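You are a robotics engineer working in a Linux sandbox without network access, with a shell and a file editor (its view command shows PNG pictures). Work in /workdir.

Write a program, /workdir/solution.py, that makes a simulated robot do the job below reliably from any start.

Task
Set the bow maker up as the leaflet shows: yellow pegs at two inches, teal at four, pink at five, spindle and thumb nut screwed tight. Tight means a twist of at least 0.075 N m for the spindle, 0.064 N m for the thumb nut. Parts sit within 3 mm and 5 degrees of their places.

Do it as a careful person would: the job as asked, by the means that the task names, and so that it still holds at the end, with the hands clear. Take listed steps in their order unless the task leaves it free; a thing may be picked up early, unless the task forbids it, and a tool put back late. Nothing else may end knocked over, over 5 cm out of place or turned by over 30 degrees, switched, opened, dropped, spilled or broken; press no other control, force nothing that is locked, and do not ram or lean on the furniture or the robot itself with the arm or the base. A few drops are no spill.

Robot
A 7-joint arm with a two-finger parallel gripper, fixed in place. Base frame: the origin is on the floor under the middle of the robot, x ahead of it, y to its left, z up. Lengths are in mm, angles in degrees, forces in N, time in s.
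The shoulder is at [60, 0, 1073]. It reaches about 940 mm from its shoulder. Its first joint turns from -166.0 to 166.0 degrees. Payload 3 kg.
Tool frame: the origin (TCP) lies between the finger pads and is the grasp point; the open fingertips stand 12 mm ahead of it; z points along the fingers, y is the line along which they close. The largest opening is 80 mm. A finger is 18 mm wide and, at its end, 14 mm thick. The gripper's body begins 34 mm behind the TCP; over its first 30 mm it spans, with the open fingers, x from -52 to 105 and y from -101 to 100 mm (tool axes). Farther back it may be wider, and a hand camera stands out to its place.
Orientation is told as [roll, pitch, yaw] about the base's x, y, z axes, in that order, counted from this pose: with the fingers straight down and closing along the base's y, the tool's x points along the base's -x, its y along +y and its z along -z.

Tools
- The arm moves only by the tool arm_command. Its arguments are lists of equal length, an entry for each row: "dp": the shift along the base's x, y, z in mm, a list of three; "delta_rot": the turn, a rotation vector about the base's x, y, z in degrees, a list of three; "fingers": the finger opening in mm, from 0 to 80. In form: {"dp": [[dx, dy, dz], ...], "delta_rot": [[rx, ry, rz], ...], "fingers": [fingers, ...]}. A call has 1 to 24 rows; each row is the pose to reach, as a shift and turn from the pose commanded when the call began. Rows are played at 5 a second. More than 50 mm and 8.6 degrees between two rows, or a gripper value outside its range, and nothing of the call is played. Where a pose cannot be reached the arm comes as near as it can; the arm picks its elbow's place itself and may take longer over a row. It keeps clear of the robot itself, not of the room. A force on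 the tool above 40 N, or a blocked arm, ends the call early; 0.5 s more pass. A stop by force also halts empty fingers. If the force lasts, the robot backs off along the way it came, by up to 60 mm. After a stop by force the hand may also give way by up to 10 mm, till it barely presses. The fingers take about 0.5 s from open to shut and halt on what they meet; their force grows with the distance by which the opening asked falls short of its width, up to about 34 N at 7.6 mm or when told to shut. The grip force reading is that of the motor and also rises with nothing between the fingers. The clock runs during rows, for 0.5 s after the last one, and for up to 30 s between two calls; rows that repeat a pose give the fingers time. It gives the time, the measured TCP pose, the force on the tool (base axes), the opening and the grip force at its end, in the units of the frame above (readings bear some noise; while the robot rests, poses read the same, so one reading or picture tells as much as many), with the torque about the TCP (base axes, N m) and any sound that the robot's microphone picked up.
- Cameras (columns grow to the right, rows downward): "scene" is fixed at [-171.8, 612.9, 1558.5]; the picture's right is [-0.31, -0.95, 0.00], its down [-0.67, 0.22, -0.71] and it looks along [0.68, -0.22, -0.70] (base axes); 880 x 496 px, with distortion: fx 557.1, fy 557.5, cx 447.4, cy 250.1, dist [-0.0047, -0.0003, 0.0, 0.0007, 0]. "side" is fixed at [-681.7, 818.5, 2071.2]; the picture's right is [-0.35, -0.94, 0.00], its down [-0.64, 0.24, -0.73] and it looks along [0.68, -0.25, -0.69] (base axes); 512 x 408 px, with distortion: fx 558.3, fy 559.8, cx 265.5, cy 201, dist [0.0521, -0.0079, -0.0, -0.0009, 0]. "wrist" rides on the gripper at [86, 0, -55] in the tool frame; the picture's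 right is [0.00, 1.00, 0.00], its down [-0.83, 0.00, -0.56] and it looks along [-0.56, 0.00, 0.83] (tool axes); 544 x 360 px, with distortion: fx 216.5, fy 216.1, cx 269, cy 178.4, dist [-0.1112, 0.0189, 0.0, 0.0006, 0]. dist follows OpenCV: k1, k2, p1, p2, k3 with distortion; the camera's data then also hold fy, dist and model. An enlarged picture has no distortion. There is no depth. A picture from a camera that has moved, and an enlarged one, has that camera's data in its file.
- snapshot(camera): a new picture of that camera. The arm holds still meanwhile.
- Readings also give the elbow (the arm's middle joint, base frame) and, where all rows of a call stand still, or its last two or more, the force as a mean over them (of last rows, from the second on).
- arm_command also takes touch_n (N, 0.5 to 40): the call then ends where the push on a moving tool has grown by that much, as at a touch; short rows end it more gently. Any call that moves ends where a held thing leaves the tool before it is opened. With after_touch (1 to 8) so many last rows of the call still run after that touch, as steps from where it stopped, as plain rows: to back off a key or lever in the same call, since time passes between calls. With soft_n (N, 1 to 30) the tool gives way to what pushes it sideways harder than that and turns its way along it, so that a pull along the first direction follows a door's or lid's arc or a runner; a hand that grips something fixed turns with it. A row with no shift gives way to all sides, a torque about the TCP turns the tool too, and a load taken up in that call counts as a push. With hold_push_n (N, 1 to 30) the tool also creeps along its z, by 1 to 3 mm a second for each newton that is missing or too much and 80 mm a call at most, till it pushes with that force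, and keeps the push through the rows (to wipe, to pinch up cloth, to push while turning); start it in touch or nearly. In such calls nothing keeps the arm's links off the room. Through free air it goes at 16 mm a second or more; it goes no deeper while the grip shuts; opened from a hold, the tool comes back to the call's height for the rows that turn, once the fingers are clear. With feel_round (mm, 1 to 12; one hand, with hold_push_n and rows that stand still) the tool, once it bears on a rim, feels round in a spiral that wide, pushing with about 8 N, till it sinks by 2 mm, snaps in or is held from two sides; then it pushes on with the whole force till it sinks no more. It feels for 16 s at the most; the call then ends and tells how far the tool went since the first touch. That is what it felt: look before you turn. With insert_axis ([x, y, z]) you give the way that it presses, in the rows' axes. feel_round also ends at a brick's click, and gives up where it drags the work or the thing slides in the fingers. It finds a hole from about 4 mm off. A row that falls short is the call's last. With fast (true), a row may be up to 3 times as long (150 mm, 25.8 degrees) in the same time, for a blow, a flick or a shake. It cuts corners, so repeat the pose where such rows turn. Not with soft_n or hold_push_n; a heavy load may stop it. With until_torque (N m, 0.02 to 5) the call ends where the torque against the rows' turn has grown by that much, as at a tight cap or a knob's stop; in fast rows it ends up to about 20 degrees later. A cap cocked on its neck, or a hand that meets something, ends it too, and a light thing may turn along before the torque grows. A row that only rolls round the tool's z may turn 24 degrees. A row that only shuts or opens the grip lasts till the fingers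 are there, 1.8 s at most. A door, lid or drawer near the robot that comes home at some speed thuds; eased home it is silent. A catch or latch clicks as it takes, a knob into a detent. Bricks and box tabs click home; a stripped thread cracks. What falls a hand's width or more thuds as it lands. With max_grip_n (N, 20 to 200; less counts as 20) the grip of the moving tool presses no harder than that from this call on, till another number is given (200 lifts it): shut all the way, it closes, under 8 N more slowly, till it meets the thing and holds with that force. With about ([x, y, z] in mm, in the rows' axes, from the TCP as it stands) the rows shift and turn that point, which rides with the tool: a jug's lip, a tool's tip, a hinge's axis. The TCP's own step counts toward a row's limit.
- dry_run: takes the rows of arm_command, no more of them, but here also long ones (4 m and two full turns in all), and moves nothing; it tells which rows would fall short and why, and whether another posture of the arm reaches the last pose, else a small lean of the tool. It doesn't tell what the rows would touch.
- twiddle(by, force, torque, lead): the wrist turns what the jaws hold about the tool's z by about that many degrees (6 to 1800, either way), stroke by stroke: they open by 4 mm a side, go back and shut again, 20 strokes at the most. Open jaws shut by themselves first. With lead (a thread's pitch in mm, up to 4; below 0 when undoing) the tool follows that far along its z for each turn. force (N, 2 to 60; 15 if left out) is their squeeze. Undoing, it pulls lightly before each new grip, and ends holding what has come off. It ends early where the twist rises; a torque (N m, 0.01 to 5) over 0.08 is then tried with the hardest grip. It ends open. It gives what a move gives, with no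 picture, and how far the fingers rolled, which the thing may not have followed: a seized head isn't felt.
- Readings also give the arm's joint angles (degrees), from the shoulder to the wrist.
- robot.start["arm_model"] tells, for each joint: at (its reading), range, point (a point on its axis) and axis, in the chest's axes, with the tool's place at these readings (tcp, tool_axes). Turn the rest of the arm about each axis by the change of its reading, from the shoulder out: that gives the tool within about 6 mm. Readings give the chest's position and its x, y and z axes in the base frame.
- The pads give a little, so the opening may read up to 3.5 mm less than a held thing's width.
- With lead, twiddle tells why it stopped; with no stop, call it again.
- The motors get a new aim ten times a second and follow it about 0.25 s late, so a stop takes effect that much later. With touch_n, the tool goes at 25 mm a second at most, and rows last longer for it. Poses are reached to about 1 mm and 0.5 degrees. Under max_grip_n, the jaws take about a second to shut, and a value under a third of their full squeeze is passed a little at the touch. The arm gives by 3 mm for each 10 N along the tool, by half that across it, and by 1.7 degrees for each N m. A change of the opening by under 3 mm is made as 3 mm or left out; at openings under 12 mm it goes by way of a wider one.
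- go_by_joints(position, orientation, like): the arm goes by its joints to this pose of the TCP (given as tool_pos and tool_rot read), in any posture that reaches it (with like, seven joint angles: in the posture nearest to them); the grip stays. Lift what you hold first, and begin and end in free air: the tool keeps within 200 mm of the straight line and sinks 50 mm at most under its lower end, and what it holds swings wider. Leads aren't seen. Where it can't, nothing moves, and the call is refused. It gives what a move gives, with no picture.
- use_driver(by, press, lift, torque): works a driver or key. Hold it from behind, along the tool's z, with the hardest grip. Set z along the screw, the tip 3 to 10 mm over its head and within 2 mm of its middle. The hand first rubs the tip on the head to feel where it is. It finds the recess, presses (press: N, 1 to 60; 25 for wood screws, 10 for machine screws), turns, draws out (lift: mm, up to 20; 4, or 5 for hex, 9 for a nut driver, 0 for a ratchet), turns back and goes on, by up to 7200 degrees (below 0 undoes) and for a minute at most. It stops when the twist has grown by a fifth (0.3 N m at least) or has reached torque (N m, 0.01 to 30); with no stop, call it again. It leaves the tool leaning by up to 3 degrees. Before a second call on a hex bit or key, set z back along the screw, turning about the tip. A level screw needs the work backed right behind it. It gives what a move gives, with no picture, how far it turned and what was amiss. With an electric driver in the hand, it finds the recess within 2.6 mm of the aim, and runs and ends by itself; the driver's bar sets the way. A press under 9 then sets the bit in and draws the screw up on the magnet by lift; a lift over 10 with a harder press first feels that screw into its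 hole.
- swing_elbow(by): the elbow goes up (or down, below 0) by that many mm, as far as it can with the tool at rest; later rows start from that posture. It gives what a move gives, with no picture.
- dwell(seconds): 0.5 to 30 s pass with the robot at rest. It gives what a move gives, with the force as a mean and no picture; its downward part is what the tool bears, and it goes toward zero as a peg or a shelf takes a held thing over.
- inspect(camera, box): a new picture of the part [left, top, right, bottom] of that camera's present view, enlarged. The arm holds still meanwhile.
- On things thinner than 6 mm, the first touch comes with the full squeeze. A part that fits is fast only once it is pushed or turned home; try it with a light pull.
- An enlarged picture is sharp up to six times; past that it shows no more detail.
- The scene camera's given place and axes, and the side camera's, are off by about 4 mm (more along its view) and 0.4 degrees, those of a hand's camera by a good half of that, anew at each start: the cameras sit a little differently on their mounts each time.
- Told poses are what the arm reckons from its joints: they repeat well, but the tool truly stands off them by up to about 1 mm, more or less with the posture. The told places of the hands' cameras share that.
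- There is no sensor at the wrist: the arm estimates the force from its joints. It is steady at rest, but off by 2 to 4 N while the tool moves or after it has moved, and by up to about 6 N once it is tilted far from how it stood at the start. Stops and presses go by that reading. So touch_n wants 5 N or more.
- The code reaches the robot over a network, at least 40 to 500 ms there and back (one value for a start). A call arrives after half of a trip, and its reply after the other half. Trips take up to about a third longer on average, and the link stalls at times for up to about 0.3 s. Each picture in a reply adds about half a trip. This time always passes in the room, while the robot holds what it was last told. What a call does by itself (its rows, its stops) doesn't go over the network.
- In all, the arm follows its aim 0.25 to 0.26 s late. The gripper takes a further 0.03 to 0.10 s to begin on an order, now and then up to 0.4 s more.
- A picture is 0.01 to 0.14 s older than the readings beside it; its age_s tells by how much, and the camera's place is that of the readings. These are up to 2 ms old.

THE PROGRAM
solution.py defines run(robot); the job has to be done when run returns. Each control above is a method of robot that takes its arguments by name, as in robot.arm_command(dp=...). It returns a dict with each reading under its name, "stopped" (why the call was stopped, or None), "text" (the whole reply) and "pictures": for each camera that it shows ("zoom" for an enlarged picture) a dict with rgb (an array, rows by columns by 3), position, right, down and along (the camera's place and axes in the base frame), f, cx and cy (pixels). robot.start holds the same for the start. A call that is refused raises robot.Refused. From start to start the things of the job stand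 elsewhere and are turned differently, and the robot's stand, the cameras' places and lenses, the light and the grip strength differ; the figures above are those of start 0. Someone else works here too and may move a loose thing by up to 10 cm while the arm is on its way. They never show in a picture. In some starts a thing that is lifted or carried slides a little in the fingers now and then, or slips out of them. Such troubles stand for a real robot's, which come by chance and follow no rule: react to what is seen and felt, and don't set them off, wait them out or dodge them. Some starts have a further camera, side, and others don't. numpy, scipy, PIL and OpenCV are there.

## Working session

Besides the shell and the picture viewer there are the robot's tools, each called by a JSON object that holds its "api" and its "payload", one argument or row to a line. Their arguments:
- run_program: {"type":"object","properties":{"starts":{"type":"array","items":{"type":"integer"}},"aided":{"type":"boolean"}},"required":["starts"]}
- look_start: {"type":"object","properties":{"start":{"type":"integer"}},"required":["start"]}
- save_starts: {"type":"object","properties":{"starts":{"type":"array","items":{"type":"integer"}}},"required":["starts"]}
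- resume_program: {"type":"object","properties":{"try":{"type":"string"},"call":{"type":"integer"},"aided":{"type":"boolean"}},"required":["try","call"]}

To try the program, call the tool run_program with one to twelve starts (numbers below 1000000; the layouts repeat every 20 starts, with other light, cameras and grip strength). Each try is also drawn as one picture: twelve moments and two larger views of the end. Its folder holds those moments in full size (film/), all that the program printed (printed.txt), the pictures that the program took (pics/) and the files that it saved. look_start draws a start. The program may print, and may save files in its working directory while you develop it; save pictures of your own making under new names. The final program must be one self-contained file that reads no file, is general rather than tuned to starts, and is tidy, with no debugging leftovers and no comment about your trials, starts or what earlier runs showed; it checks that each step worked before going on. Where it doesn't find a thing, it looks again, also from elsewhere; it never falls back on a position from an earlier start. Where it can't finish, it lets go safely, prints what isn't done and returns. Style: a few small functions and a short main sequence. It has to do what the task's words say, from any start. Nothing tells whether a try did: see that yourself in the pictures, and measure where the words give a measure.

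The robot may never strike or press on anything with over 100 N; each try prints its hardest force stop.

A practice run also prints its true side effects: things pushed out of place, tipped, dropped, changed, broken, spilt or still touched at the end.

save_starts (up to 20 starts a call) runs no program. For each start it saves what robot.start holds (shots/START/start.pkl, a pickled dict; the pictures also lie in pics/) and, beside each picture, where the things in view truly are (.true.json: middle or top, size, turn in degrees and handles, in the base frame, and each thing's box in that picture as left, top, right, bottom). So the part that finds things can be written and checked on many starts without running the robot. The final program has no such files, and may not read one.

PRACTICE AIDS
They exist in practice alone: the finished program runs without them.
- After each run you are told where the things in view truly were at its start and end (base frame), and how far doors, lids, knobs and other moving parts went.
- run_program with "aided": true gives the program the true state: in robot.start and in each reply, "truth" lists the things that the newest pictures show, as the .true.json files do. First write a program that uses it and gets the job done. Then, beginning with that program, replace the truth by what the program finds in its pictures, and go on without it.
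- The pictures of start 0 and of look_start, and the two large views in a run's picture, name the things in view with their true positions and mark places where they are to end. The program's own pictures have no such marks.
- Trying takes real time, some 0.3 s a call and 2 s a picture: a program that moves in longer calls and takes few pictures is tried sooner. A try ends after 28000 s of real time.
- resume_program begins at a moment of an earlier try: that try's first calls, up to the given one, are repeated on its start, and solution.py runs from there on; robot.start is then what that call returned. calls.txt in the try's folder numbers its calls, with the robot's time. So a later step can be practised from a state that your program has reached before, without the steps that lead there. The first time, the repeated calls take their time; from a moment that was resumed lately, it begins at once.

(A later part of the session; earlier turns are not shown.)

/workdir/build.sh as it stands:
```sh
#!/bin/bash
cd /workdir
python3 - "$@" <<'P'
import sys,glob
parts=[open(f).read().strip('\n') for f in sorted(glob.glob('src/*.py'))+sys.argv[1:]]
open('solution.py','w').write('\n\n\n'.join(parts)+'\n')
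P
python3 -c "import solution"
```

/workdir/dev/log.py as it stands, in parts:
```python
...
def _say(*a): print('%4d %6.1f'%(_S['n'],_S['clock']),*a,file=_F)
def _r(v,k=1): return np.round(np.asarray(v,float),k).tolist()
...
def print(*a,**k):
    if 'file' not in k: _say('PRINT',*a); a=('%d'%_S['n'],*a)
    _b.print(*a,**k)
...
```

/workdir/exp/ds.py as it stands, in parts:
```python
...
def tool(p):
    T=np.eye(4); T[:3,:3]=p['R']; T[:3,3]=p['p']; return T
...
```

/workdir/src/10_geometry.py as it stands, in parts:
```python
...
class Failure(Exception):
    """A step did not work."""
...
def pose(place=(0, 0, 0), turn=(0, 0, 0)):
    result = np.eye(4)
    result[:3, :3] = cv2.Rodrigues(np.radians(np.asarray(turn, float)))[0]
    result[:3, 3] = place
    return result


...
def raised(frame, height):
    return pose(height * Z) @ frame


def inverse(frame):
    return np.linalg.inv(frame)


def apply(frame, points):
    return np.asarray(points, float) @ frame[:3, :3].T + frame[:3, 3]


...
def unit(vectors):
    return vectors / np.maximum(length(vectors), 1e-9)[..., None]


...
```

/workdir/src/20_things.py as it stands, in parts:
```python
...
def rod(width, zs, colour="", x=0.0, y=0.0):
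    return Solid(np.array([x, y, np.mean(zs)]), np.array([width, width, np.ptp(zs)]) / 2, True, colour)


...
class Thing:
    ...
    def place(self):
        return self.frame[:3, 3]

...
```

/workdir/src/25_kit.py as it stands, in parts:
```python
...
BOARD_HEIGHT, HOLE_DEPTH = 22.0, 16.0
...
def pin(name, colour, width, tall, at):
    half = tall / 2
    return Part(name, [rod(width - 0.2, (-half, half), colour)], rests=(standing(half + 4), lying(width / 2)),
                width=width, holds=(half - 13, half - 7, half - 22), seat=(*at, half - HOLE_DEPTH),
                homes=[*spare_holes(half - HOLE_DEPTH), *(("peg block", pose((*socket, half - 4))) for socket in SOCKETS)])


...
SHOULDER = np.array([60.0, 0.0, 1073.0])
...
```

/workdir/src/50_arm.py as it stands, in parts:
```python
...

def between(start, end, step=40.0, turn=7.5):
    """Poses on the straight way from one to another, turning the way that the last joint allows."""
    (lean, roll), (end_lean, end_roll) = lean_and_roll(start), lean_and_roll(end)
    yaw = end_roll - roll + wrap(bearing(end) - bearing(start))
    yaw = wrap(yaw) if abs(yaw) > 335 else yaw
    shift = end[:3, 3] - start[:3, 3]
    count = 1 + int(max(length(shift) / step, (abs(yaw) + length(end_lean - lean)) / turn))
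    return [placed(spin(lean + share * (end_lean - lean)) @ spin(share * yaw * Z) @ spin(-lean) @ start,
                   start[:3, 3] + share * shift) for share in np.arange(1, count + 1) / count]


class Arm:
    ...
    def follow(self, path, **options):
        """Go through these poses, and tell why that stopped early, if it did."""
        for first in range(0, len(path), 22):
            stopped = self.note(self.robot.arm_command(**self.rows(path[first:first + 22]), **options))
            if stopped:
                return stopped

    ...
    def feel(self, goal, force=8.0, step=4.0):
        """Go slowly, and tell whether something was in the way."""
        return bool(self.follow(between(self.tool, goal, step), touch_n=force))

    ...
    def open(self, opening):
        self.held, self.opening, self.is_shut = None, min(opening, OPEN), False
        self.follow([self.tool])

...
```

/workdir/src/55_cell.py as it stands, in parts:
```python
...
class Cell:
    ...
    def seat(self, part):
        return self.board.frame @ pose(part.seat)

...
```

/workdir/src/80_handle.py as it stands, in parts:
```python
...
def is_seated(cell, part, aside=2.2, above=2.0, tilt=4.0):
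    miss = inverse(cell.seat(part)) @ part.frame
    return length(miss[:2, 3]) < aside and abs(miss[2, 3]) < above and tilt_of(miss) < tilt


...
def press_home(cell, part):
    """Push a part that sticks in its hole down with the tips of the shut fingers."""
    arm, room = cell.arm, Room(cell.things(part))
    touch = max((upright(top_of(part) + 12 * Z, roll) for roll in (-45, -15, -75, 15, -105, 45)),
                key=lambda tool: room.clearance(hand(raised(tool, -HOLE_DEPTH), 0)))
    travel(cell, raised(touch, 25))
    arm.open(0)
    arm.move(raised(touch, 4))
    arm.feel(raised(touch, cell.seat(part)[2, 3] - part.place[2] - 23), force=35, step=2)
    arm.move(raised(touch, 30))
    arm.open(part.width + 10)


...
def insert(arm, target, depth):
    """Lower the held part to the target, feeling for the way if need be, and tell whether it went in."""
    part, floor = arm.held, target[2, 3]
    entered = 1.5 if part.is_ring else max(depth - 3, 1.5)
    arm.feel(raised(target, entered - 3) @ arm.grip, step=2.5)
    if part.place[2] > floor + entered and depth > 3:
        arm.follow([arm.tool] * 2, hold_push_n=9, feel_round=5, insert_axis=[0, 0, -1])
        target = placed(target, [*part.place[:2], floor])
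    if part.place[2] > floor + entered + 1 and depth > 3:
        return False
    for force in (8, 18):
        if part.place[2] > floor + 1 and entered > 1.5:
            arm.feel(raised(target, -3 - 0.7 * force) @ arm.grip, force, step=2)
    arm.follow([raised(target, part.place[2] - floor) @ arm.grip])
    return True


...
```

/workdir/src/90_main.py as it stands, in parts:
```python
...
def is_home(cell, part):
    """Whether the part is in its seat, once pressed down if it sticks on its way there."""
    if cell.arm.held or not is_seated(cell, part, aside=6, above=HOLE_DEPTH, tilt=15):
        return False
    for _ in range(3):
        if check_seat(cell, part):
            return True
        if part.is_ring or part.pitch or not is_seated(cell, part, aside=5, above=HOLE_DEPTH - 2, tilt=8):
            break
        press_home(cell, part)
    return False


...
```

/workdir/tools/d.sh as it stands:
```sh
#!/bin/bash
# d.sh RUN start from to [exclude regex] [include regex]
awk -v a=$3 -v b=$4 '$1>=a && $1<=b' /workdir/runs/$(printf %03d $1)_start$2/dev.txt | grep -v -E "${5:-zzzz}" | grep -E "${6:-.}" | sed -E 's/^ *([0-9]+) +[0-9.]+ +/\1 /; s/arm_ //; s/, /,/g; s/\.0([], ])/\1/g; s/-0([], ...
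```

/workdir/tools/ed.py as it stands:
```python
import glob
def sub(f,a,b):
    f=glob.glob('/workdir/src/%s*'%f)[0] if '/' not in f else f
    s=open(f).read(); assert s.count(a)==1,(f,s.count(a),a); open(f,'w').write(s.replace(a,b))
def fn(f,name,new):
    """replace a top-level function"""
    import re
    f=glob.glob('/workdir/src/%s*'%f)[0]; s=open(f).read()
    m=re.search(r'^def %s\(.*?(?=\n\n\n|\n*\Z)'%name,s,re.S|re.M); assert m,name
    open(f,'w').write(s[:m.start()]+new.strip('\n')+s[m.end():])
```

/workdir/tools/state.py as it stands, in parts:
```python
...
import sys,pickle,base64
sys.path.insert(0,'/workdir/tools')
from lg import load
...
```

{"api": "run_program", "payload": {
  "starts": [2,3,5,6,7,8,9,10],
  "aided": true
}}

```text
start 2: the program ran to its end; ended at 1377 s after 623 calls; force stops 0; side effects: none; picture: runs/021_start2/film.png
truly, at the start (base frame, mm): tall dowel middle [772.0, 280.0, 799.0], turned -20.0 degrees; tall dowel middle [812.0, 266.0, 799.0], turned -20.0 degrees; loop peg middle [757.0, 239.0, 775.0], turned -20.0 degrees; loop peg middle [767.0, 142.0, 775.0], turned -20.0 degrees; loop peg middle [742.0, 197.0, 775.0], turned -20.0 degrees; loop peg middle [797.0, 224.0, 775.0], turned -20.0 degrees; loop peg middle [727.0, 156.0, 775.0], turned -20.0 degrees; loop peg middle [782.0, 183.0, 775.0], turned -20.0 degrees; ribbon guide middle [353.0, 647.0, 785.0], turned 45.0 degrees; cork washer middle [320.0, 614.0, 766.0], turned -45.0 degrees; dotted ribbon reel middle [720.0, 410.0, 760.0], turned 83.0 degrees; wooden disc middle [407.0, 392.0, 745.0], turned 80.0 degrees; spindle middle [399.0, 614.0, 750.0], turned -21.0 degrees; thumb nut middle [489.0, 310.0, 747.0], turned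 139.0 degrees
truly, at the end (base frame, mm): tall dowel middle [594.0, 421.0, 801.0], turned 10.0 degrees; tall dowel middle [580.0, 407.0, 801.0], turned -1.0 degrees; loop peg middle [549.0, 449.0, 777.0], turned 60.0 degrees; loop peg middle [621.0, 377.0, 777.0], turned -46.0 degrees; loop peg middle [513.0, 485.0, 777.0], turned -46.0 degrees; loop peg middle [657.0, 341.0, 777.0], turned -35.0 degrees; loop peg middle [496.0, 502.0, 777.0], turned 90.0 degrees; loop peg middle [675.0, 323.0, 777.0], turned -62.0 degrees; ribbon guide middle [468.0, 521.0, 787.0], turned -45.0 degrees; cork washer middle [432.0, 558.0, 776.0], turned -169.0 degrees; dotted ribbon reel middle [433.0, 558.0, 798.0], turned 109.0 degrees; wooden disc middle [432.0, 557.0, 823.0], turned 92.0 degrees; spindle middle [433.0, 557.0, 798.0], turned 155.0 degrees; thumb nut middle [433.0, 557.0, 838.0], turned -56.0 degrees
622 The bow maker is set up.
622 JUDGE [2.5, 3.0] [('near dowel', [1.9, 1.7, -0.1], 3)]

start 3: the program ran to its end; ended at 998 s after 536 calls; force stops 0; side effects: none; picture: runs/021_start3/film.png
truly, at the start (base frame, mm): tall dowel middle [777.0, 314.0, 799.0], turned -59.0 degrees; tall dowel middle [799.0, 278.0, 799.0], turned -59.0 degrees; loop peg middle [739.0, 292.0, 775.0], turned -59.0 degrees; loop peg middle [686.0, 210.0, 775.0], turned -59.0 degrees; loop peg middle [702.0, 269.0, 775.0], turned -59.0 degrees; loop peg middle [761.0, 256.0, 775.0], turned -59.0 degrees; loop peg middle [664.0, 246.0, 775.0], turned -59.0 degrees; loop peg middle [723.0, 233.0, 775.0], turned -59.0 degrees; ribbon guide middle [302.0, 730.0, 785.0], turned 82.0 degrees; cork washer middle [296.0, 685.0, 766.0], turned -8.0 degrees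; dotted ribbon reel middle [649.0, 501.0, 760.0], turned 107.0 degrees; wooden disc middle [355.0, 394.0, 745.0], turned -122.0 degrees; spindle middle [410.0, 656.0, 751.0], turned -65.0 degrees; thumb nut middle [506.0, 315.0, 747.0], turned -52.0 degrees
truly, at the end (base frame, mm): tall dowel middle [558.0, 455.0, 801.0], turned -31.0 degrees; tall dowel middle [542.0, 440.0, 801.0], turned -32.0 degrees; loop peg middle [586.0, 412.0, 777.0], turned -46.0 degrees; loop peg middle [514.0, 484.0, 777.0], turned -30.0 degrees; loop peg middle [622.0, 377.0, 777.0], turned -45.0 degrees; loop peg middle [478.0, 520.0, 777.0], turned -45.0 degrees; loop peg middle [460.0, 538.0, 777.0], turned 0.0 degrees; loop peg middle [640.0, 359.0, 777.0], turned -63.0 degrees; ribbon guide middle [432.0, 557.0, 787.0], turned 135.0 degrees; cork washer middle [398.0, 592.0, 776.0], turned -165.0 degrees; dotted ribbon reel middle [398.0, 593.0, 798.0], turned 122.0 degrees; wooden disc middle [397.0, 592.0, 823.0], turned -122.0 degrees; spindle middle [397.0, 593.0, 798.0], turned 30.0 degrees; thumb nut middle [397.0, 593.0, 837.0], turned 111.0 degrees
535 The bow maker is set up.
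535 JUDGE [1.4, 1.0] []

start 5: the program ran to its end; ended at 1186 s after 603 calls; force stops 0; side effects: none; picture: runs/021_start5/film.png
truly, at the start (base frame, mm): tall dowel middle [805.0, 331.0, 799.0], turned -46.0 degrees; tall dowel middle [834.0, 301.0, 799.0], turned -46.0 degrees; loop peg middle [773.0, 300.0, 775.0], turned -46.0 degrees; loop peg middle [739.0, 209.0, 775.0], turned -46.0 degrees; loop peg middle [741.0, 270.0, 775.0], turned -46.0 degrees; loop peg middle [802.0, 270.0, 775.0], turned -46.0 degrees; loop peg middle [710.0, 239.0, 775.0], turned -46.0 degrees; loop peg middle [770.0, 239.0, 775.0], turned -46.0 degrees; ribbon guide middle [269.0, 576.0, 785.0], turned 65.0 degrees; cork washer middle [249.0, 534.0, 766.0], turned -25.0 degrees; dotted ribbon reel middle [599.0, 515.0, 760.0], turned -164.0 degrees; wooden disc middle [612.0, 185.0, 745.0], turned -70.0 degrees; spindle middle [450.0, 639.0, 750.0], turned -33.0 degrees; thumb nut middle [508.0, 287.0, 747.0], turned -13.0 degrees; spindle block middle [268.0, 574.0, 756.0], turned -25.0 degrees
truly, at the end (base frame, mm): tall dowel middle [594.0, 421.0, 801.0], turned -31.0 degrees; tall dowel middle [578.0, 406.0, 801.0], turned -33.0 degrees; loop peg middle [621.0, 377.0, 777.0], turned -61.0 degrees; loop peg middle [549.0, 449.0, 777.0], turned -31.0 degrees; loop peg middle [657.0, 341.0, 777.0], turned -46.0 degrees; loop peg middle [513.0, 485.0, 777.0], turned -34.0 degrees; loop peg middle [495.0, 503.0, 777.0], turned 45.0 degrees; loop peg middle [675.0, 323.0, 777.0], turned -42.0 degrees; ribbon guide middle [468.0, 521.0, 787.0], turned 135.0 degrees; cork washer middle [433.0, 557.0, 776.0], turned -62.0 degrees;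 dotted ribbon reel middle [433.0, 556.0, 798.0], turned -151.0 degrees; wooden disc middle [433.0, 557.0, 823.0], turned -26.0 degrees; spindle middle [433.0, 557.0, 798.0], turned 118.0 degrees; thumb nut middle [433.0, 557.0, 838.0], turned 148.0 degrees
602 The bow maker is set up.
602 JUDGE [2.0, 2.0] []

start 6: the program ran to its end; ended at 1204 s after 669 calls; force stops 0; side effects: none; picture: runs/021_start6/film.png
truly, at the start (base frame, mm): tall dowel middle [768.0, 195.0, 799.0], turned -56.0 degrees; tall dowel middle [792.0, 160.0, 799.0], turned -56.0 degrees; loop peg middle [732.0, 170.0, 775.0], turned -56.0 degrees; loop peg middle [683.0, 86.0, 775.0], turned -56.0 degrees; loop peg middle [695.0, 145.0, 775.0], turned -56.0 degrees; loop peg middle [755.0, 135.0, 775.0], turned -56.0 degrees; loop peg middle [659.0, 121.0, 775.0], turned -56.0 degrees; loop peg middle [719.0, 111.0, 775.0], turned -56.0 degrees; ribbon guide middle [338.0, 611.0, 785.0], turned 47.0 degrees; cork washer middle [307.0, 578.0, 766.0], turned -43.0 degrees; dotted ribbon reel middle [260.0, 428.0, 760.0], turned 158.0 degrees; wooden disc middle [357.0, 317.0, 745.0], turned 136.0 degrees; spindle middle [527.0, 442.0, 750.0], turned 138.0 degrees; thumb nut middle [527.0, 112.0, 747.0], turned -72.0 degrees; leaflet middle [650.0, 515.0, 888.0], turned -49.0 degrees; spindle block middle [337.0, 610.0, 756.0], turned -43.0 degrees
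truly, at the end (base frame, mm): tall dowel middle [557.0, 314.0, 801.0], turned -31.0 degrees; tall dowel middle [544.0, 300.0, 801.0], turned -28.0 degrees; loop peg middle [586.0, 271.0, 777.0], turned -60.0 degrees; loop peg middle [514.0, 343.0, 777.0], turned -31.0 degrees; loop peg middle [622.0, 235.0, 777.0], turned -34.0 degrees; loop peg middle [478.0, 379.0, 777.0], turned -46.0 degrees; loop peg middle [460.0, 397.0, 777.0], turned 59.0 degrees; loop peg middle [640.0, 217.0, 777.0], turned -41.0 degrees; ribbon guide middle [433.0, 415.0, 787.0], turned 135.0 degrees; dotted ribbon reel middle [398.0, 451.0, 798.0], turned 143.0 degrees; wooden disc middle [397.0, 451.0, 823.0], turned -168.0 degrees; spindle middle [397.0, 451.0, 798.0], turned 105.0 degrees; thumb nut middle [397.0, 451.0, 837.0], turned -172.0 degrees; leaflet middle [650.0, 515.0, 888.0], turned -49.0 degrees
254 the wooden disc slipped out of the fingers
314 the thumb nut slipped out of the fingers
668 The bow maker is set up.
668 JUDGE [2.0, 2.0] []

start 7: the program ran to its end; ended at 1125 s after 534 calls; force stops 0; side effects: none; picture: runs/021_start7/film.png
truly, at the start (base frame, mm): tall dowel middle [708.0, 253.0, 799.0], turned -42.0 degrees; tall dowel middle [740.0, 225.0, 799.0], turned -42.0 degrees; loop peg middle [679.0, 220.0, 775.0], turned -42.0 degrees; loop peg middle [652.0, 126.0, 775.0], turned -42.0 degrees; loop peg middle [650.0, 187.0, 775.0], turned -42.0 degrees; loop peg middle [711.0, 192.0, 775.0], turned -42.0 degrees; loop peg middle [621.0, 154.0, 775.0], turned -42.0 degrees; loop peg middle [681.0, 159.0, 775.0], turned -42.0 degrees; ribbon guide middle [272.0, 662.0, 785.0], turned 25.0 degrees; cork washer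 middle [230.0, 642.0, 766.0], turned -65.0 degrees; dotted ribbon reel middle [450.0, 605.0, 760.0], turned 9.0 degrees; wooden disc middle [629.0, 456.0, 745.0], turned -59.0 degrees; spindle middle [541.0, 548.0, 750.0], turned 92.0 degrees; thumb nut middle [422.0, 355.0, 747.0], turned -170.0 degrees; peg block middle [680.0, 190.0, 748.0], turned -42.0 degrees; leaflet middle [637.0, 612.0, 888.0], turned -45.0 degrees
truly, at the end (base frame, mm): tall dowel middle [507.0, 405.0, 801.0], turned -11.0 degrees; tall dowel middle [522.0, 420.0, 801.0], turned -16.0 degrees; loop peg middle [479.0, 449.0, 777.0], turned -31.0 degrees; loop peg middle [550.0, 377.0, 777.0], turned -47.0 degrees; loop peg middle [443.0, 485.0, 777.0], turned -45.0 degrees; loop peg middle [586.0, 341.0, 777.0], turned -45.0 degrees; loop peg middle [425.0, 503.0, 777.0], turned 58.0 degrees; loop peg middle [605.0, 323.0, 777.0], turned -62.0 degrees; ribbon guide middle [398.0, 522.0, 787.0], turned 135.0 degrees; cork washer middle [361.0, 557.0, 776.0], turned -164.0 degrees; dotted ribbon reel middle [363.0, 558.0, 798.0], turned 8.0 degrees; wooden disc middle [362.0, 557.0, 823.0], turned -44.0 degrees; spindle middle [362.0, 557.0, 798.0], turned -11.0 degrees; thumb nut middle [362.0, 557.0, 838.0], turned -39.0 degrees
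533 The bow maker is set up.
533 JUDGE [1.8, 0.0] []

start 8: the program ran to its end; ended at 1157 s after 537 calls; force stops 0; side effects: none; picture: runs/021_start8/film.png
truly, at the start (base frame, mm): tall dowel middle [626.0, 150.0, 799.0], turned -33.0 degrees; tall dowel middle [661.0, 128.0, 799.0], turned -33.0 degrees; loop peg middle [602.0, 114.0, 775.0], turned -33.0 degrees; loop peg middle [589.0, 17.0, 775.0], turned -33.0 degrees; loop peg middle [578.0, 77.0, 775.0], turned -33.0 degrees; loop peg middle [637.0, 91.0, 775.0], turned -33.0 degrees; loop peg middle [554.0, 40.0, 775.0], turned -33.0 degrees; loop peg middle [613.0, 54.0, 775.0], turned -33.0 degrees; ribbon guide middle [266.0, 560.0, 785.0], turned 26.0 degrees; cork washer middle [224.0, 540.0, 766.0], turned -64.0 degrees; dotted ribbon reel middle [622.0, 312.0, 760.0], turned -21.0 degrees; wooden disc middle [260.0, 306.0, 745.0], turned -85.0 degrees; spindle middle [507.0, 447.0, 750.0], turned -59.0 degrees; thumb nut middle [499.0, 122.0, 747.0], turned -78.0 degrees; peg block middle [607.0, 84.0, 748.0], turned -33.0 degrees; leaflet middle [600.0, 501.0, 888.0], turned -45.0 degrees
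truly, at the end (base frame, mm): tall dowel middle [472.0, 299.0, 801.0], turned -15.0 degrees; tall dowel middle [486.0, 314.0, 801.0], turned -15.0 degrees; loop peg middle [443.0, 343.0, 777.0], turned 59.0 degrees; loop peg middle [515.0, 271.0, 777.0], turned -50.0 degrees; loop peg middle [551.0, 235.0, 777.0], turned -45.0 degrees; loop peg middle [407.0, 379.0, 777.0], turned -46.0 degrees; loop peg middle [390.0, 397.0, 777.0], turned 91.0 degrees; loop peg middle [569.0, 217.0, 777.0], turned -29.0 degrees; ribbon guide middle [362.0, 416.0, 787.0], turned -44.0 degrees; cork washer middle [327.0, 451.0, 776.0], turned -165.0 degrees; dotted ribbon reel middle [326.0, 451.0, 798.0], turned 11.0 degrees; wooden disc middle [326.0, 451.0, 823.0], turned -85.0 degrees; spindle middle [327.0, 451.0, 798.0], turned -172.0 degrees; thumb nut middle [327.0, 451.0, 837.0], turned 82.0 degrees; leaflet middle [600.0, 501.0, 888.0], turned -45.0 degrees; peg block middle [607.0, 84.0, 748.0], turned -33.0 degrees
536 The bow maker is set up.
536 JUDGE [0.9, 1.0] []

start 9: the program ran to its end; ended at 1245 s after 690 calls; force stops 0; side effects: none; picture: runs/021_start9/film.png
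truly, at the start (base frame, mm): tall dowel middle [696.0, 280.0, 799.0], turned -24.0 degrees; tall dowel middle [734.0, 262.0, 799.0], turned -24.0 degrees; loop peg middle [678.0, 240.0, 775.0], turned -24.0 degrees; loop peg middle [680.0, 142.0, 775.0], turned -24.0 degrees; loop peg middle [660.0, 200.0, 775.0], turned -24.0 degrees; loop peg middle [716.0, 222.0, 775.0], turned -24.0 degrees; loop peg middle [641.0, 160.0, 775.0], turned -24.0 degrees; loop peg middle [698.0, 182.0, 775.0], turned -24.0 degrees; ribbon guide middle [239.0, 601.0, 785.0], turned 43.0 degrees; cork washer middle [205.0, 570.0, 766.0], turned -47.0 degrees; dotted ribbon reel middle [426.0, 223.0, 760.0], turned 122.0 degrees; wooden disc middle [561.0, 442.0, 745.0], turned -69.0 degrees; spindle middle [376.0, 687.0, 750.0], turned -144.0 degrees; thumb nut middle [498.0, 187.0, 747.0], turned -51.0 degrees; spindle block middle [237.0, 600.0, 756.0], turned -47.0 degrees
truly, at the end (base frame, mm): tall dowel middle [507.0, 335.0, 801.0], turned -15.0 degrees; tall dowel middle [522.0, 350.0, 801.0], turned -15.0 degrees; loop peg middle [479.0, 378.0, 777.0], turned 60.0 degrees; loop peg middle [551.0, 306.0, 777.0], turned -46.0 degrees; loop peg middle [587.0, 271.0, 777.0], turned -41.0 degrees; loop peg middle [443.0, 414.0, 777.0], turned -45.0 degrees; loop peg middle [425.0, 432.0, 777.0], turned 75.0 degrees; loop peg middle [604.0, 253.0, 777.0], turned -43.0 degrees; ribbon guide middle [398.0, 451.0, 787.0], turned 135.0 degrees; cork washer middle [362.0, 486.0, 776.0], turned -165.0 degrees; dotted ribbon reel middle [362.0, 487.0, 798.0], turned 160.0 degrees; wooden disc middle [362.0, 486.0, 823.0], turned -54.0 degrees; spindle middle [362.0, 487.0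, 798.0], turned 164.0 degrees; thumb nut middle [362.0, 487.0, 837.0], turned 140.0 degrees; leaflet middle [635.0, 536.0, 888.0], turned -45.0 degrees; peg block middle [688.0, 211.0, 748.0], turned -24.0 degrees
55 the spindle slipped out of the fingers
248 the reel slipped out of the fingers
282 the reel slipped out of the fingers
689 The bow maker is set up.
689 JUDGE [1.7, 1.0] []

start 10: the program ran to its end; ended at 1016 s after 548 calls; force stops 0; side effects: none; picture: runs/021_start10/film.png
truly, at the start (base frame, mm): tall dowel middle [620.0, 232.0, 799.0], turned -27.0 degrees; tall dowel middle [657.0, 213.0, 799.0], turned -27.0 degrees; loop peg middle [600.0, 193.0, 775.0], turned -27.0 degrees; loop peg middle [598.0, 95.0, 775.0], turned -27.0 degrees; loop peg middle [581.0, 153.0, 775.0], turned -27.0 degrees; loop peg middle [638.0, 174.0, 775.0], turned -27.0 degrees; loop peg middle [561.0, 114.0, 775.0], turned -27.0 degrees; loop peg middle [618.0, 135.0, 775.0], turned -27.0 degrees; ribbon guide middle [258.0, 679.0, 785.0], turned 56.0 degrees; cork washer middle [232.0, 641.0, 766.0], turned -34.0 degrees; dotted ribbon reel middle [340.0, 305.0, 760.0], turned 18.0 degrees; wooden disc middle [421.0, 244.0, 745.0], turned 1.0 degrees; spindle middle [297.0, 578.0, 750.0], turned -19.0 degrees; thumb nut middle [463.0, 178.0, 747.0], turned -97.0 degrees; peg block middle [609.0, 164.0, 748.0], turned -27.0 degrees; leaflet middle [532.0, 623.0, 888.0], turned -45.0 degrees
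truly, at the end (base frame, mm): tall dowel middle [472.0, 370.0, 801.0], turned 0.0 degrees; tall dowel middle [488.0, 386.0, 801.0], turned 0.0 degrees; loop peg middle [444.0, 413.0, 777.0], turned 60.0 degrees; loop peg middle [515.0, 342.0, 777.0], turned -49.0 degrees; loop peg middle [551.0, 306.0, 777.0], turned -46.0 degrees; loop peg middle [408.0, 449.0, 777.0], turned 14.0 degrees; loop peg middle [390.0, 468.0, 777.0], turned 31.0 degrees; loop peg middle [569.0, 288.0, 777.0], turned -19.0 degrees; ribbon guide middle [362.0, 487.0, 787.0], turned 135.0 degrees; cork washer middle [327.0, 521.0, 776.0], turned -154.0 degrees; dotted ribbon reel middle [327.0, 522.0, 798.0], turned 28.0 degrees; wooden disc middle [326.0, 522.0, 823.0], turned 26.0 degrees; spindle middle [327.0, 522.0, 798.0], turned 11.0 degrees; thumb nut middle [327.0, 522.0, 838.0], turned 106.0 degrees; peg block middle [609.0, 164.0, 748.0], turned -27.0 degrees; leaflet middle [532.0, 623.0, 888.0], turned -45.0 degrees
547 The bow maker is set up.
547 JUDGE [1.8, 2.0] []
```

```bash
cd /workdir; cp -r src bak/src_021; for s in 2 3 5 6 7 8 9 10; do echo "== $s"; W=130 tools/d.sh 21 $s 0 900 zzz 'SEAT.*dowel|SEAT.*False|press_home/feel|SOUND'; done; tools/d.sh 21 2 0 900 'travel|dry_run' | awk '/PLAN near dowel/{f=1} /PLAN left yellow/{f=0} f' | tail -22 | cut -c1-150
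```

```text
== 2
321 SEAT far dowel False [-0.3,0.1,8.7] 0.2
326 press_home/feel 19 [595.4,423.7,868.3] [-0.1,-1.1,38] err [2.7,3.3,23.2] F [-0.1,-0.7,5] w 0 j7 5.8  STOP touch@19 
334 SEAT far dowel False [-0.6,2.3,-0.9] 2.4
339 press_home/feel 14 [599.7,428.5,868.5] [0,-1.1,38.2] err [4,4.6,23.5] F [-1,-1.4,3.7] w 0 j7 5.9  STOP touch@14 
347 SEAT far dowel False [0.2,3.1,-1.1] 3.6
352 press_home/feel 13 [601.3,428.2,868.5] [0,-0.9,38.4] err [3.7,3.4,23.5] F [-1,-0.6,2.4] w 0 j7 5.6  STOP touch@13 
381 SEAT far dowel False [-0.1,-0.5,9.2] 0.8
386 press_home/feel 19 [596.6,422.2,868.5] [0.1,-0.8,37.8] err [4.5,3,23.4] F [0.3,0.4,4.4] w 0 j7 5.9  STOP touch@19 
394 SEAT far dowel True [-0.1,1.6,-0.9] 1.8
423 SEAT near dowel False [-0.3,0.3,4.7] 0.2
428 press_home/feel 16 [580.9,408.2,868.3] [0,-0.9,38.1] err [2.8,2.6,23.2] F [-1,-1.2,4.8] w 0 j7 6.1  STOP touch@16 
436 SEAT near dowel True [-0.3,2.1,-0.9] 2.6
== 3
321 SEAT far dowel True [0.1,0.1,-0.5] 0.5
350 SEAT near dowel True [-0.1,-0.4,-0.5] 0.8
== 5
317 SEAT far dowel False [0.2,0.5,7.8] 0.2
322 press_home/feel 18 [597.1,424.7,868.2] [0.1,-0.9,38.2] err [4.4,3.9,23.4] F [-2,-2.6,4.9] w 0 j7 2.8  STOP touch@18 
330 SEAT far dowel False [0.7,2.6,-1.1] 2.8
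335 press_home/feel 14 [597.9,424.7,868.2] [0.3,0,38] err [1.1,1.1,23.5] F [-0.6,-2.6,2.5] w 0 j7 3.3  STOP touch@13 
343 SEAT far dowel False [0.9,2.3,-1.1] 2.7
348 press_home/feel 13 [600.5,426.2,868.3] [-0.1,-0.8,38.1] err [3.7,3.4,23.6] F [-3.2,-2.4,2.8] w 0 j7 4  STOP touch@13 
377 SEAT far dowel False [0.4,-0.2,9] 0.6
382 press_home/feel 18 [595.6,423,868.2] [0.2,-1.2,37.9] err [3.7,3.2,23.4] F [-2.4,-3.1,3.9] w 0 j7 4.4  STOP touch@18 
390 SEAT far dowel True [0.7,1.8,-1.2] 1.6
419 SEAT near dowel True [-0.4,0,-1.1] 0.5
== 6
436 SEAT far dowel True [0.2,-0.5,-0.8] 0.8
465 SEAT near dowel False [-0.1,-0.5,7.7] 0.6
470 press_home/feel 18 [545.3,302.2,868.9] [0,-0.7,31.9] err [3.5,2.2,23.4] F [-0.2,2,4.9] w 0 j7 -3  STOP touch@17 
478 SEAT near dowel True [0.4,1.7,-0.8] 2.0
== 7
324 SEAT far dowel True [0.2,0.2,-0.6] 0.5
353 SEAT near dowel True [0.1,-0.3,-0.4] 0.5
== 8
324 SEAT far dowel True [0.1,-0.2,-1.2] 0.6
353 SEAT near dowel True [0.4,-0.5,-1.1] 0.9
== 9
462 SEAT far dowel True [-0.3,-0.1,-0.6] 0.5
491 SEAT near dowel True [0.1,0,-0.6] 0.5
== 10
322 SEAT far dowel False [-0.2,-0.1,7.5] 0.6
327 press_home/feel 18 [489.2,388.1,868.2] [-0.1,-0.7,42.1] err [3.2,3.6,23.5] F [-1.3,-0.3,4.3] w 0 j7 -3  STOP touch@17 
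335 SEAT far dowel True [0,1.7,-0.9] 1.7
364 SEAT near dowel True [-0.2,-0.4,-0.7] 0.7
402 take 2 [801.3,260.2,879.8] [-0.1,-15.2,25.1] err [0.1,-0.5,0.1] F [0.3,-0.2,-1.4] w 20 j7 -3.4
403 take/feel 11 [811,265.4,841.5] [0.2,-14.8,25] err [0.4,0.3,0.4] F [-0.3,-0.2,0.8] w 20 j7 -3.6
404 take/shut 2 [811.1,265.2,841] [0.3,-14.8,25] err [0.1,-0.2,-0.5] F [0.1,0.1,0.2] w 10.1 j7 -3.6
405 take/lift/feel 6 [811,265.1,866.6] [0.3,-14.8,25] err [-0.1,-0.1,-0.4] F [1.2,-1,-2.1] w 10.1 j7 -3.6
410 MEASURE hand near dowel d [-1.6,0,1.3] [0,-1.2,-0.9] q [0.75] 0.84 # 1 vs truth [0.8,0.6,-0.1]
410 AIM [-0.02,-0.02,0] 0.91
411 put 2 [578,404.9,865] [0.3,-13.7,44.4] err [0.1,0.1,0.2] F [-0.1,-1.6,-0.5] w 10.1 j7 -0.2
412 put/insert/feel 5 [578,405.3,854] [0.2,-13.8,43.9] err [0.1,0.5,0.2] F [2.2,1.3,2.1] w 10.1 j7 0.8
413 put/insert/feel 10 [578,405.3,854] [0,-13.8,44] err [0.1,0.5,18.8] F [1.3,0.1,0.7] w 10.1 j7 0.9  STOP touch@4 
414 put/insert/feel 13 [578.4,405.3,848.6] [0.2,-13.4,44] err [0.5,0.5,20.4] F [0.1,0.1,-0.5] w 10.1 j7 0.8  STOP touch@9 
415 put/insert 1 [577.9,404.9,848.6] [0.2,-13.8,44] err [0,0.1,0] F [1.8,1.2,-3.7] w 10.1 j7 0.9
416 put/open 1 [577.2,403.9,849.7] [0.1,-13.8,44] err [-0.7,-1,1.1] F [-0.5,1.6,0.1] w 20 j7 0.8
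417 put/back_off 4 [567.8,394.8,903.3] [0.2,-13.8,44] err [0,0.1,0.2] F [0.6,0.8,-1.1] w 20 j7 -0.9
423 MEASURE place near dowel d [0,0.4,4.5] [0.2,0,2.8] q [0.68] 0.85 # 1 vs truth [0.1,-0.3,-1.5]
423 SEAT near dowel False [-0.3,0.3,4.7] 0.2
426 press_home/open 1 [577.8,406.1,897.9] [-0.3,-0.1,37.9] err [0,0.1,0.1] F [0.6,-1.1,0.1] w 0 j7 6
427 press_home 2 [577.8,405,876.8] [0.1,0.1,38.4] err [-0.3,-0.6,0] F [0.6,-0.4,-1] w 0 j7 5.4
428 press_home/feel 16 [580.9,408.2,868.3] [0,-0.9,38.1] err [2.8,2.6,23.2] F [-1,-1.2,4.8] w 0 j7 6.1  STOP touch@16 
429 press_home 2 [578.2,405.9,901.7] [0.1,-0.2,38] err [0.1,0.3,-1.1] F [0.2,-0.2,-1.2] w 0 j7 5.4
430 press_home/open 1 [578.4,405.9,902.1] [-0.2,0.2,38.1] err [0.2,0,0.4] F [0.5,-0.9,-2.2] w 20 j7 5.6
436 MEASURE place near dowel d [1.3,1,-5.5] [-2,1.8,-4.2] q [0.64] 0.84 # 4 vs truth [-0.5,-0.2,-0.7]
436 SEAT near dowel True [-0.3,2.1,-0.9] 2.6
```

```bash
cd /workdir && python3 - <<'P'
import sys; sys.path.insert(0,'/workdir/tools')
from ed import *
sub('80','''    arm.feel(raised(touch, cell.seat(part)[2, 3] - part.place[2] - 23), force=35, step=2)
''','''    arm.feel(pressing(raised(touch, cell.seat(part)[2, 3] - part.place[2]), 30), force=35, step=2)
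''')
sub('80','arm.feel(raised(target, -3 - 0.7 * force) @ arm.grip, force, step=2)','arm.feel(pressing(target @ arm.grip, force), force, step=2)')
sub('50','''def between(''','''def pressing(tool, force):
    """Where to aim so as to press down at this pose: under load the arm gives way upward and outward."""
    outward = unit((tool[:3, 3] - SHOULDER) * [1, 1, 0])
    return pose(-(3 + 0.7 * force) * Z - 0.2 * max(0, force - 9) * outward) @ tool


def between(''')
sub('25','[rod(width - 0.2, (-half, half), colour)]','[rod(width - 0.2, (0.8 - half, half - 0.8), colour)]')
sub('90','''        if part.is_ring or part.pitch or not is_seated(cell, part, aside=5, above=HOLE_DEPTH - 2, tilt=8):
            break''','''        in_hole = is_seated(cell, part, aside=5, above=HOLE_DEPTH - 2, tilt=8) and not (part.is_ring or part.pitch)
        if not in_hole or part.place[2] < cell.seat(part)[2, 3] + 1.5:
            break''')
P
cat > dev/drop.py <<'E'
# ======== development only: open the fingers in mid-carry
_D=dict(rng=None,count={})
_travel=travel
def travel(cell,goal):
    arm=cell.arm
    if _D['rng'] is None: _D['rng']=np.random.default_rng(int(abs(cell.board.place).sum()*1000))
    rng=_D['rng']
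    if not arm.held or _D['count'].get(arm.held.name,0)>=1+(arm.held.name=='spindle') or rng.random()>0.6: return _travel(cell,goal)
    stops=[]; arm.move=lambda g,step=40: stops.append(g)
    try: _travel(cell,goal)
    finally: del arm.move
    path=[t for leg in zip([arm.tool,*stops],stops) for t in between(*leg,step=30)]
    arm.follow(path[:1+rng.integers(len(path))]); part=arm.held; _D['count'][part.name]=_D['count'].get(part.name,0)+1
    at=_r(apply(inverse(cell.board.frame),part.place),0); arm.open(arm.opening); part.frame=None
    raise Failure('DROP %s %s'%(part.name,at))
_attempt=attempt
class _Lost(Exception): pass
def attempt(step,cell,*d):
    if step is mount and len(cell.mishaps)>=5: raise _Lost()
    try: step(cell,*d)
    except (Failure,cell.robot.Refused) as f:
        _say('PRINT',f)
        if 'was not found' in str(f): raise _Lost()
        return False
    return True
_persist=persist
def persist(cell,part):
    try: return _persist(cell,part)
    except _Lost:
        print('LOST',part.name); part.fixed=True
        if part.frame is None: part.frame=pose((0,0,-500))
        if part.name=='spindle': cell.skip=True
        return True
_mount=mount
def mount(cell,part):
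    if not (part.is_ring and getattr(cell,'skip',0)): _mount(cell,part)
E
./build.sh dev/log.py dev/drop.py
```

```text
(no output)
```

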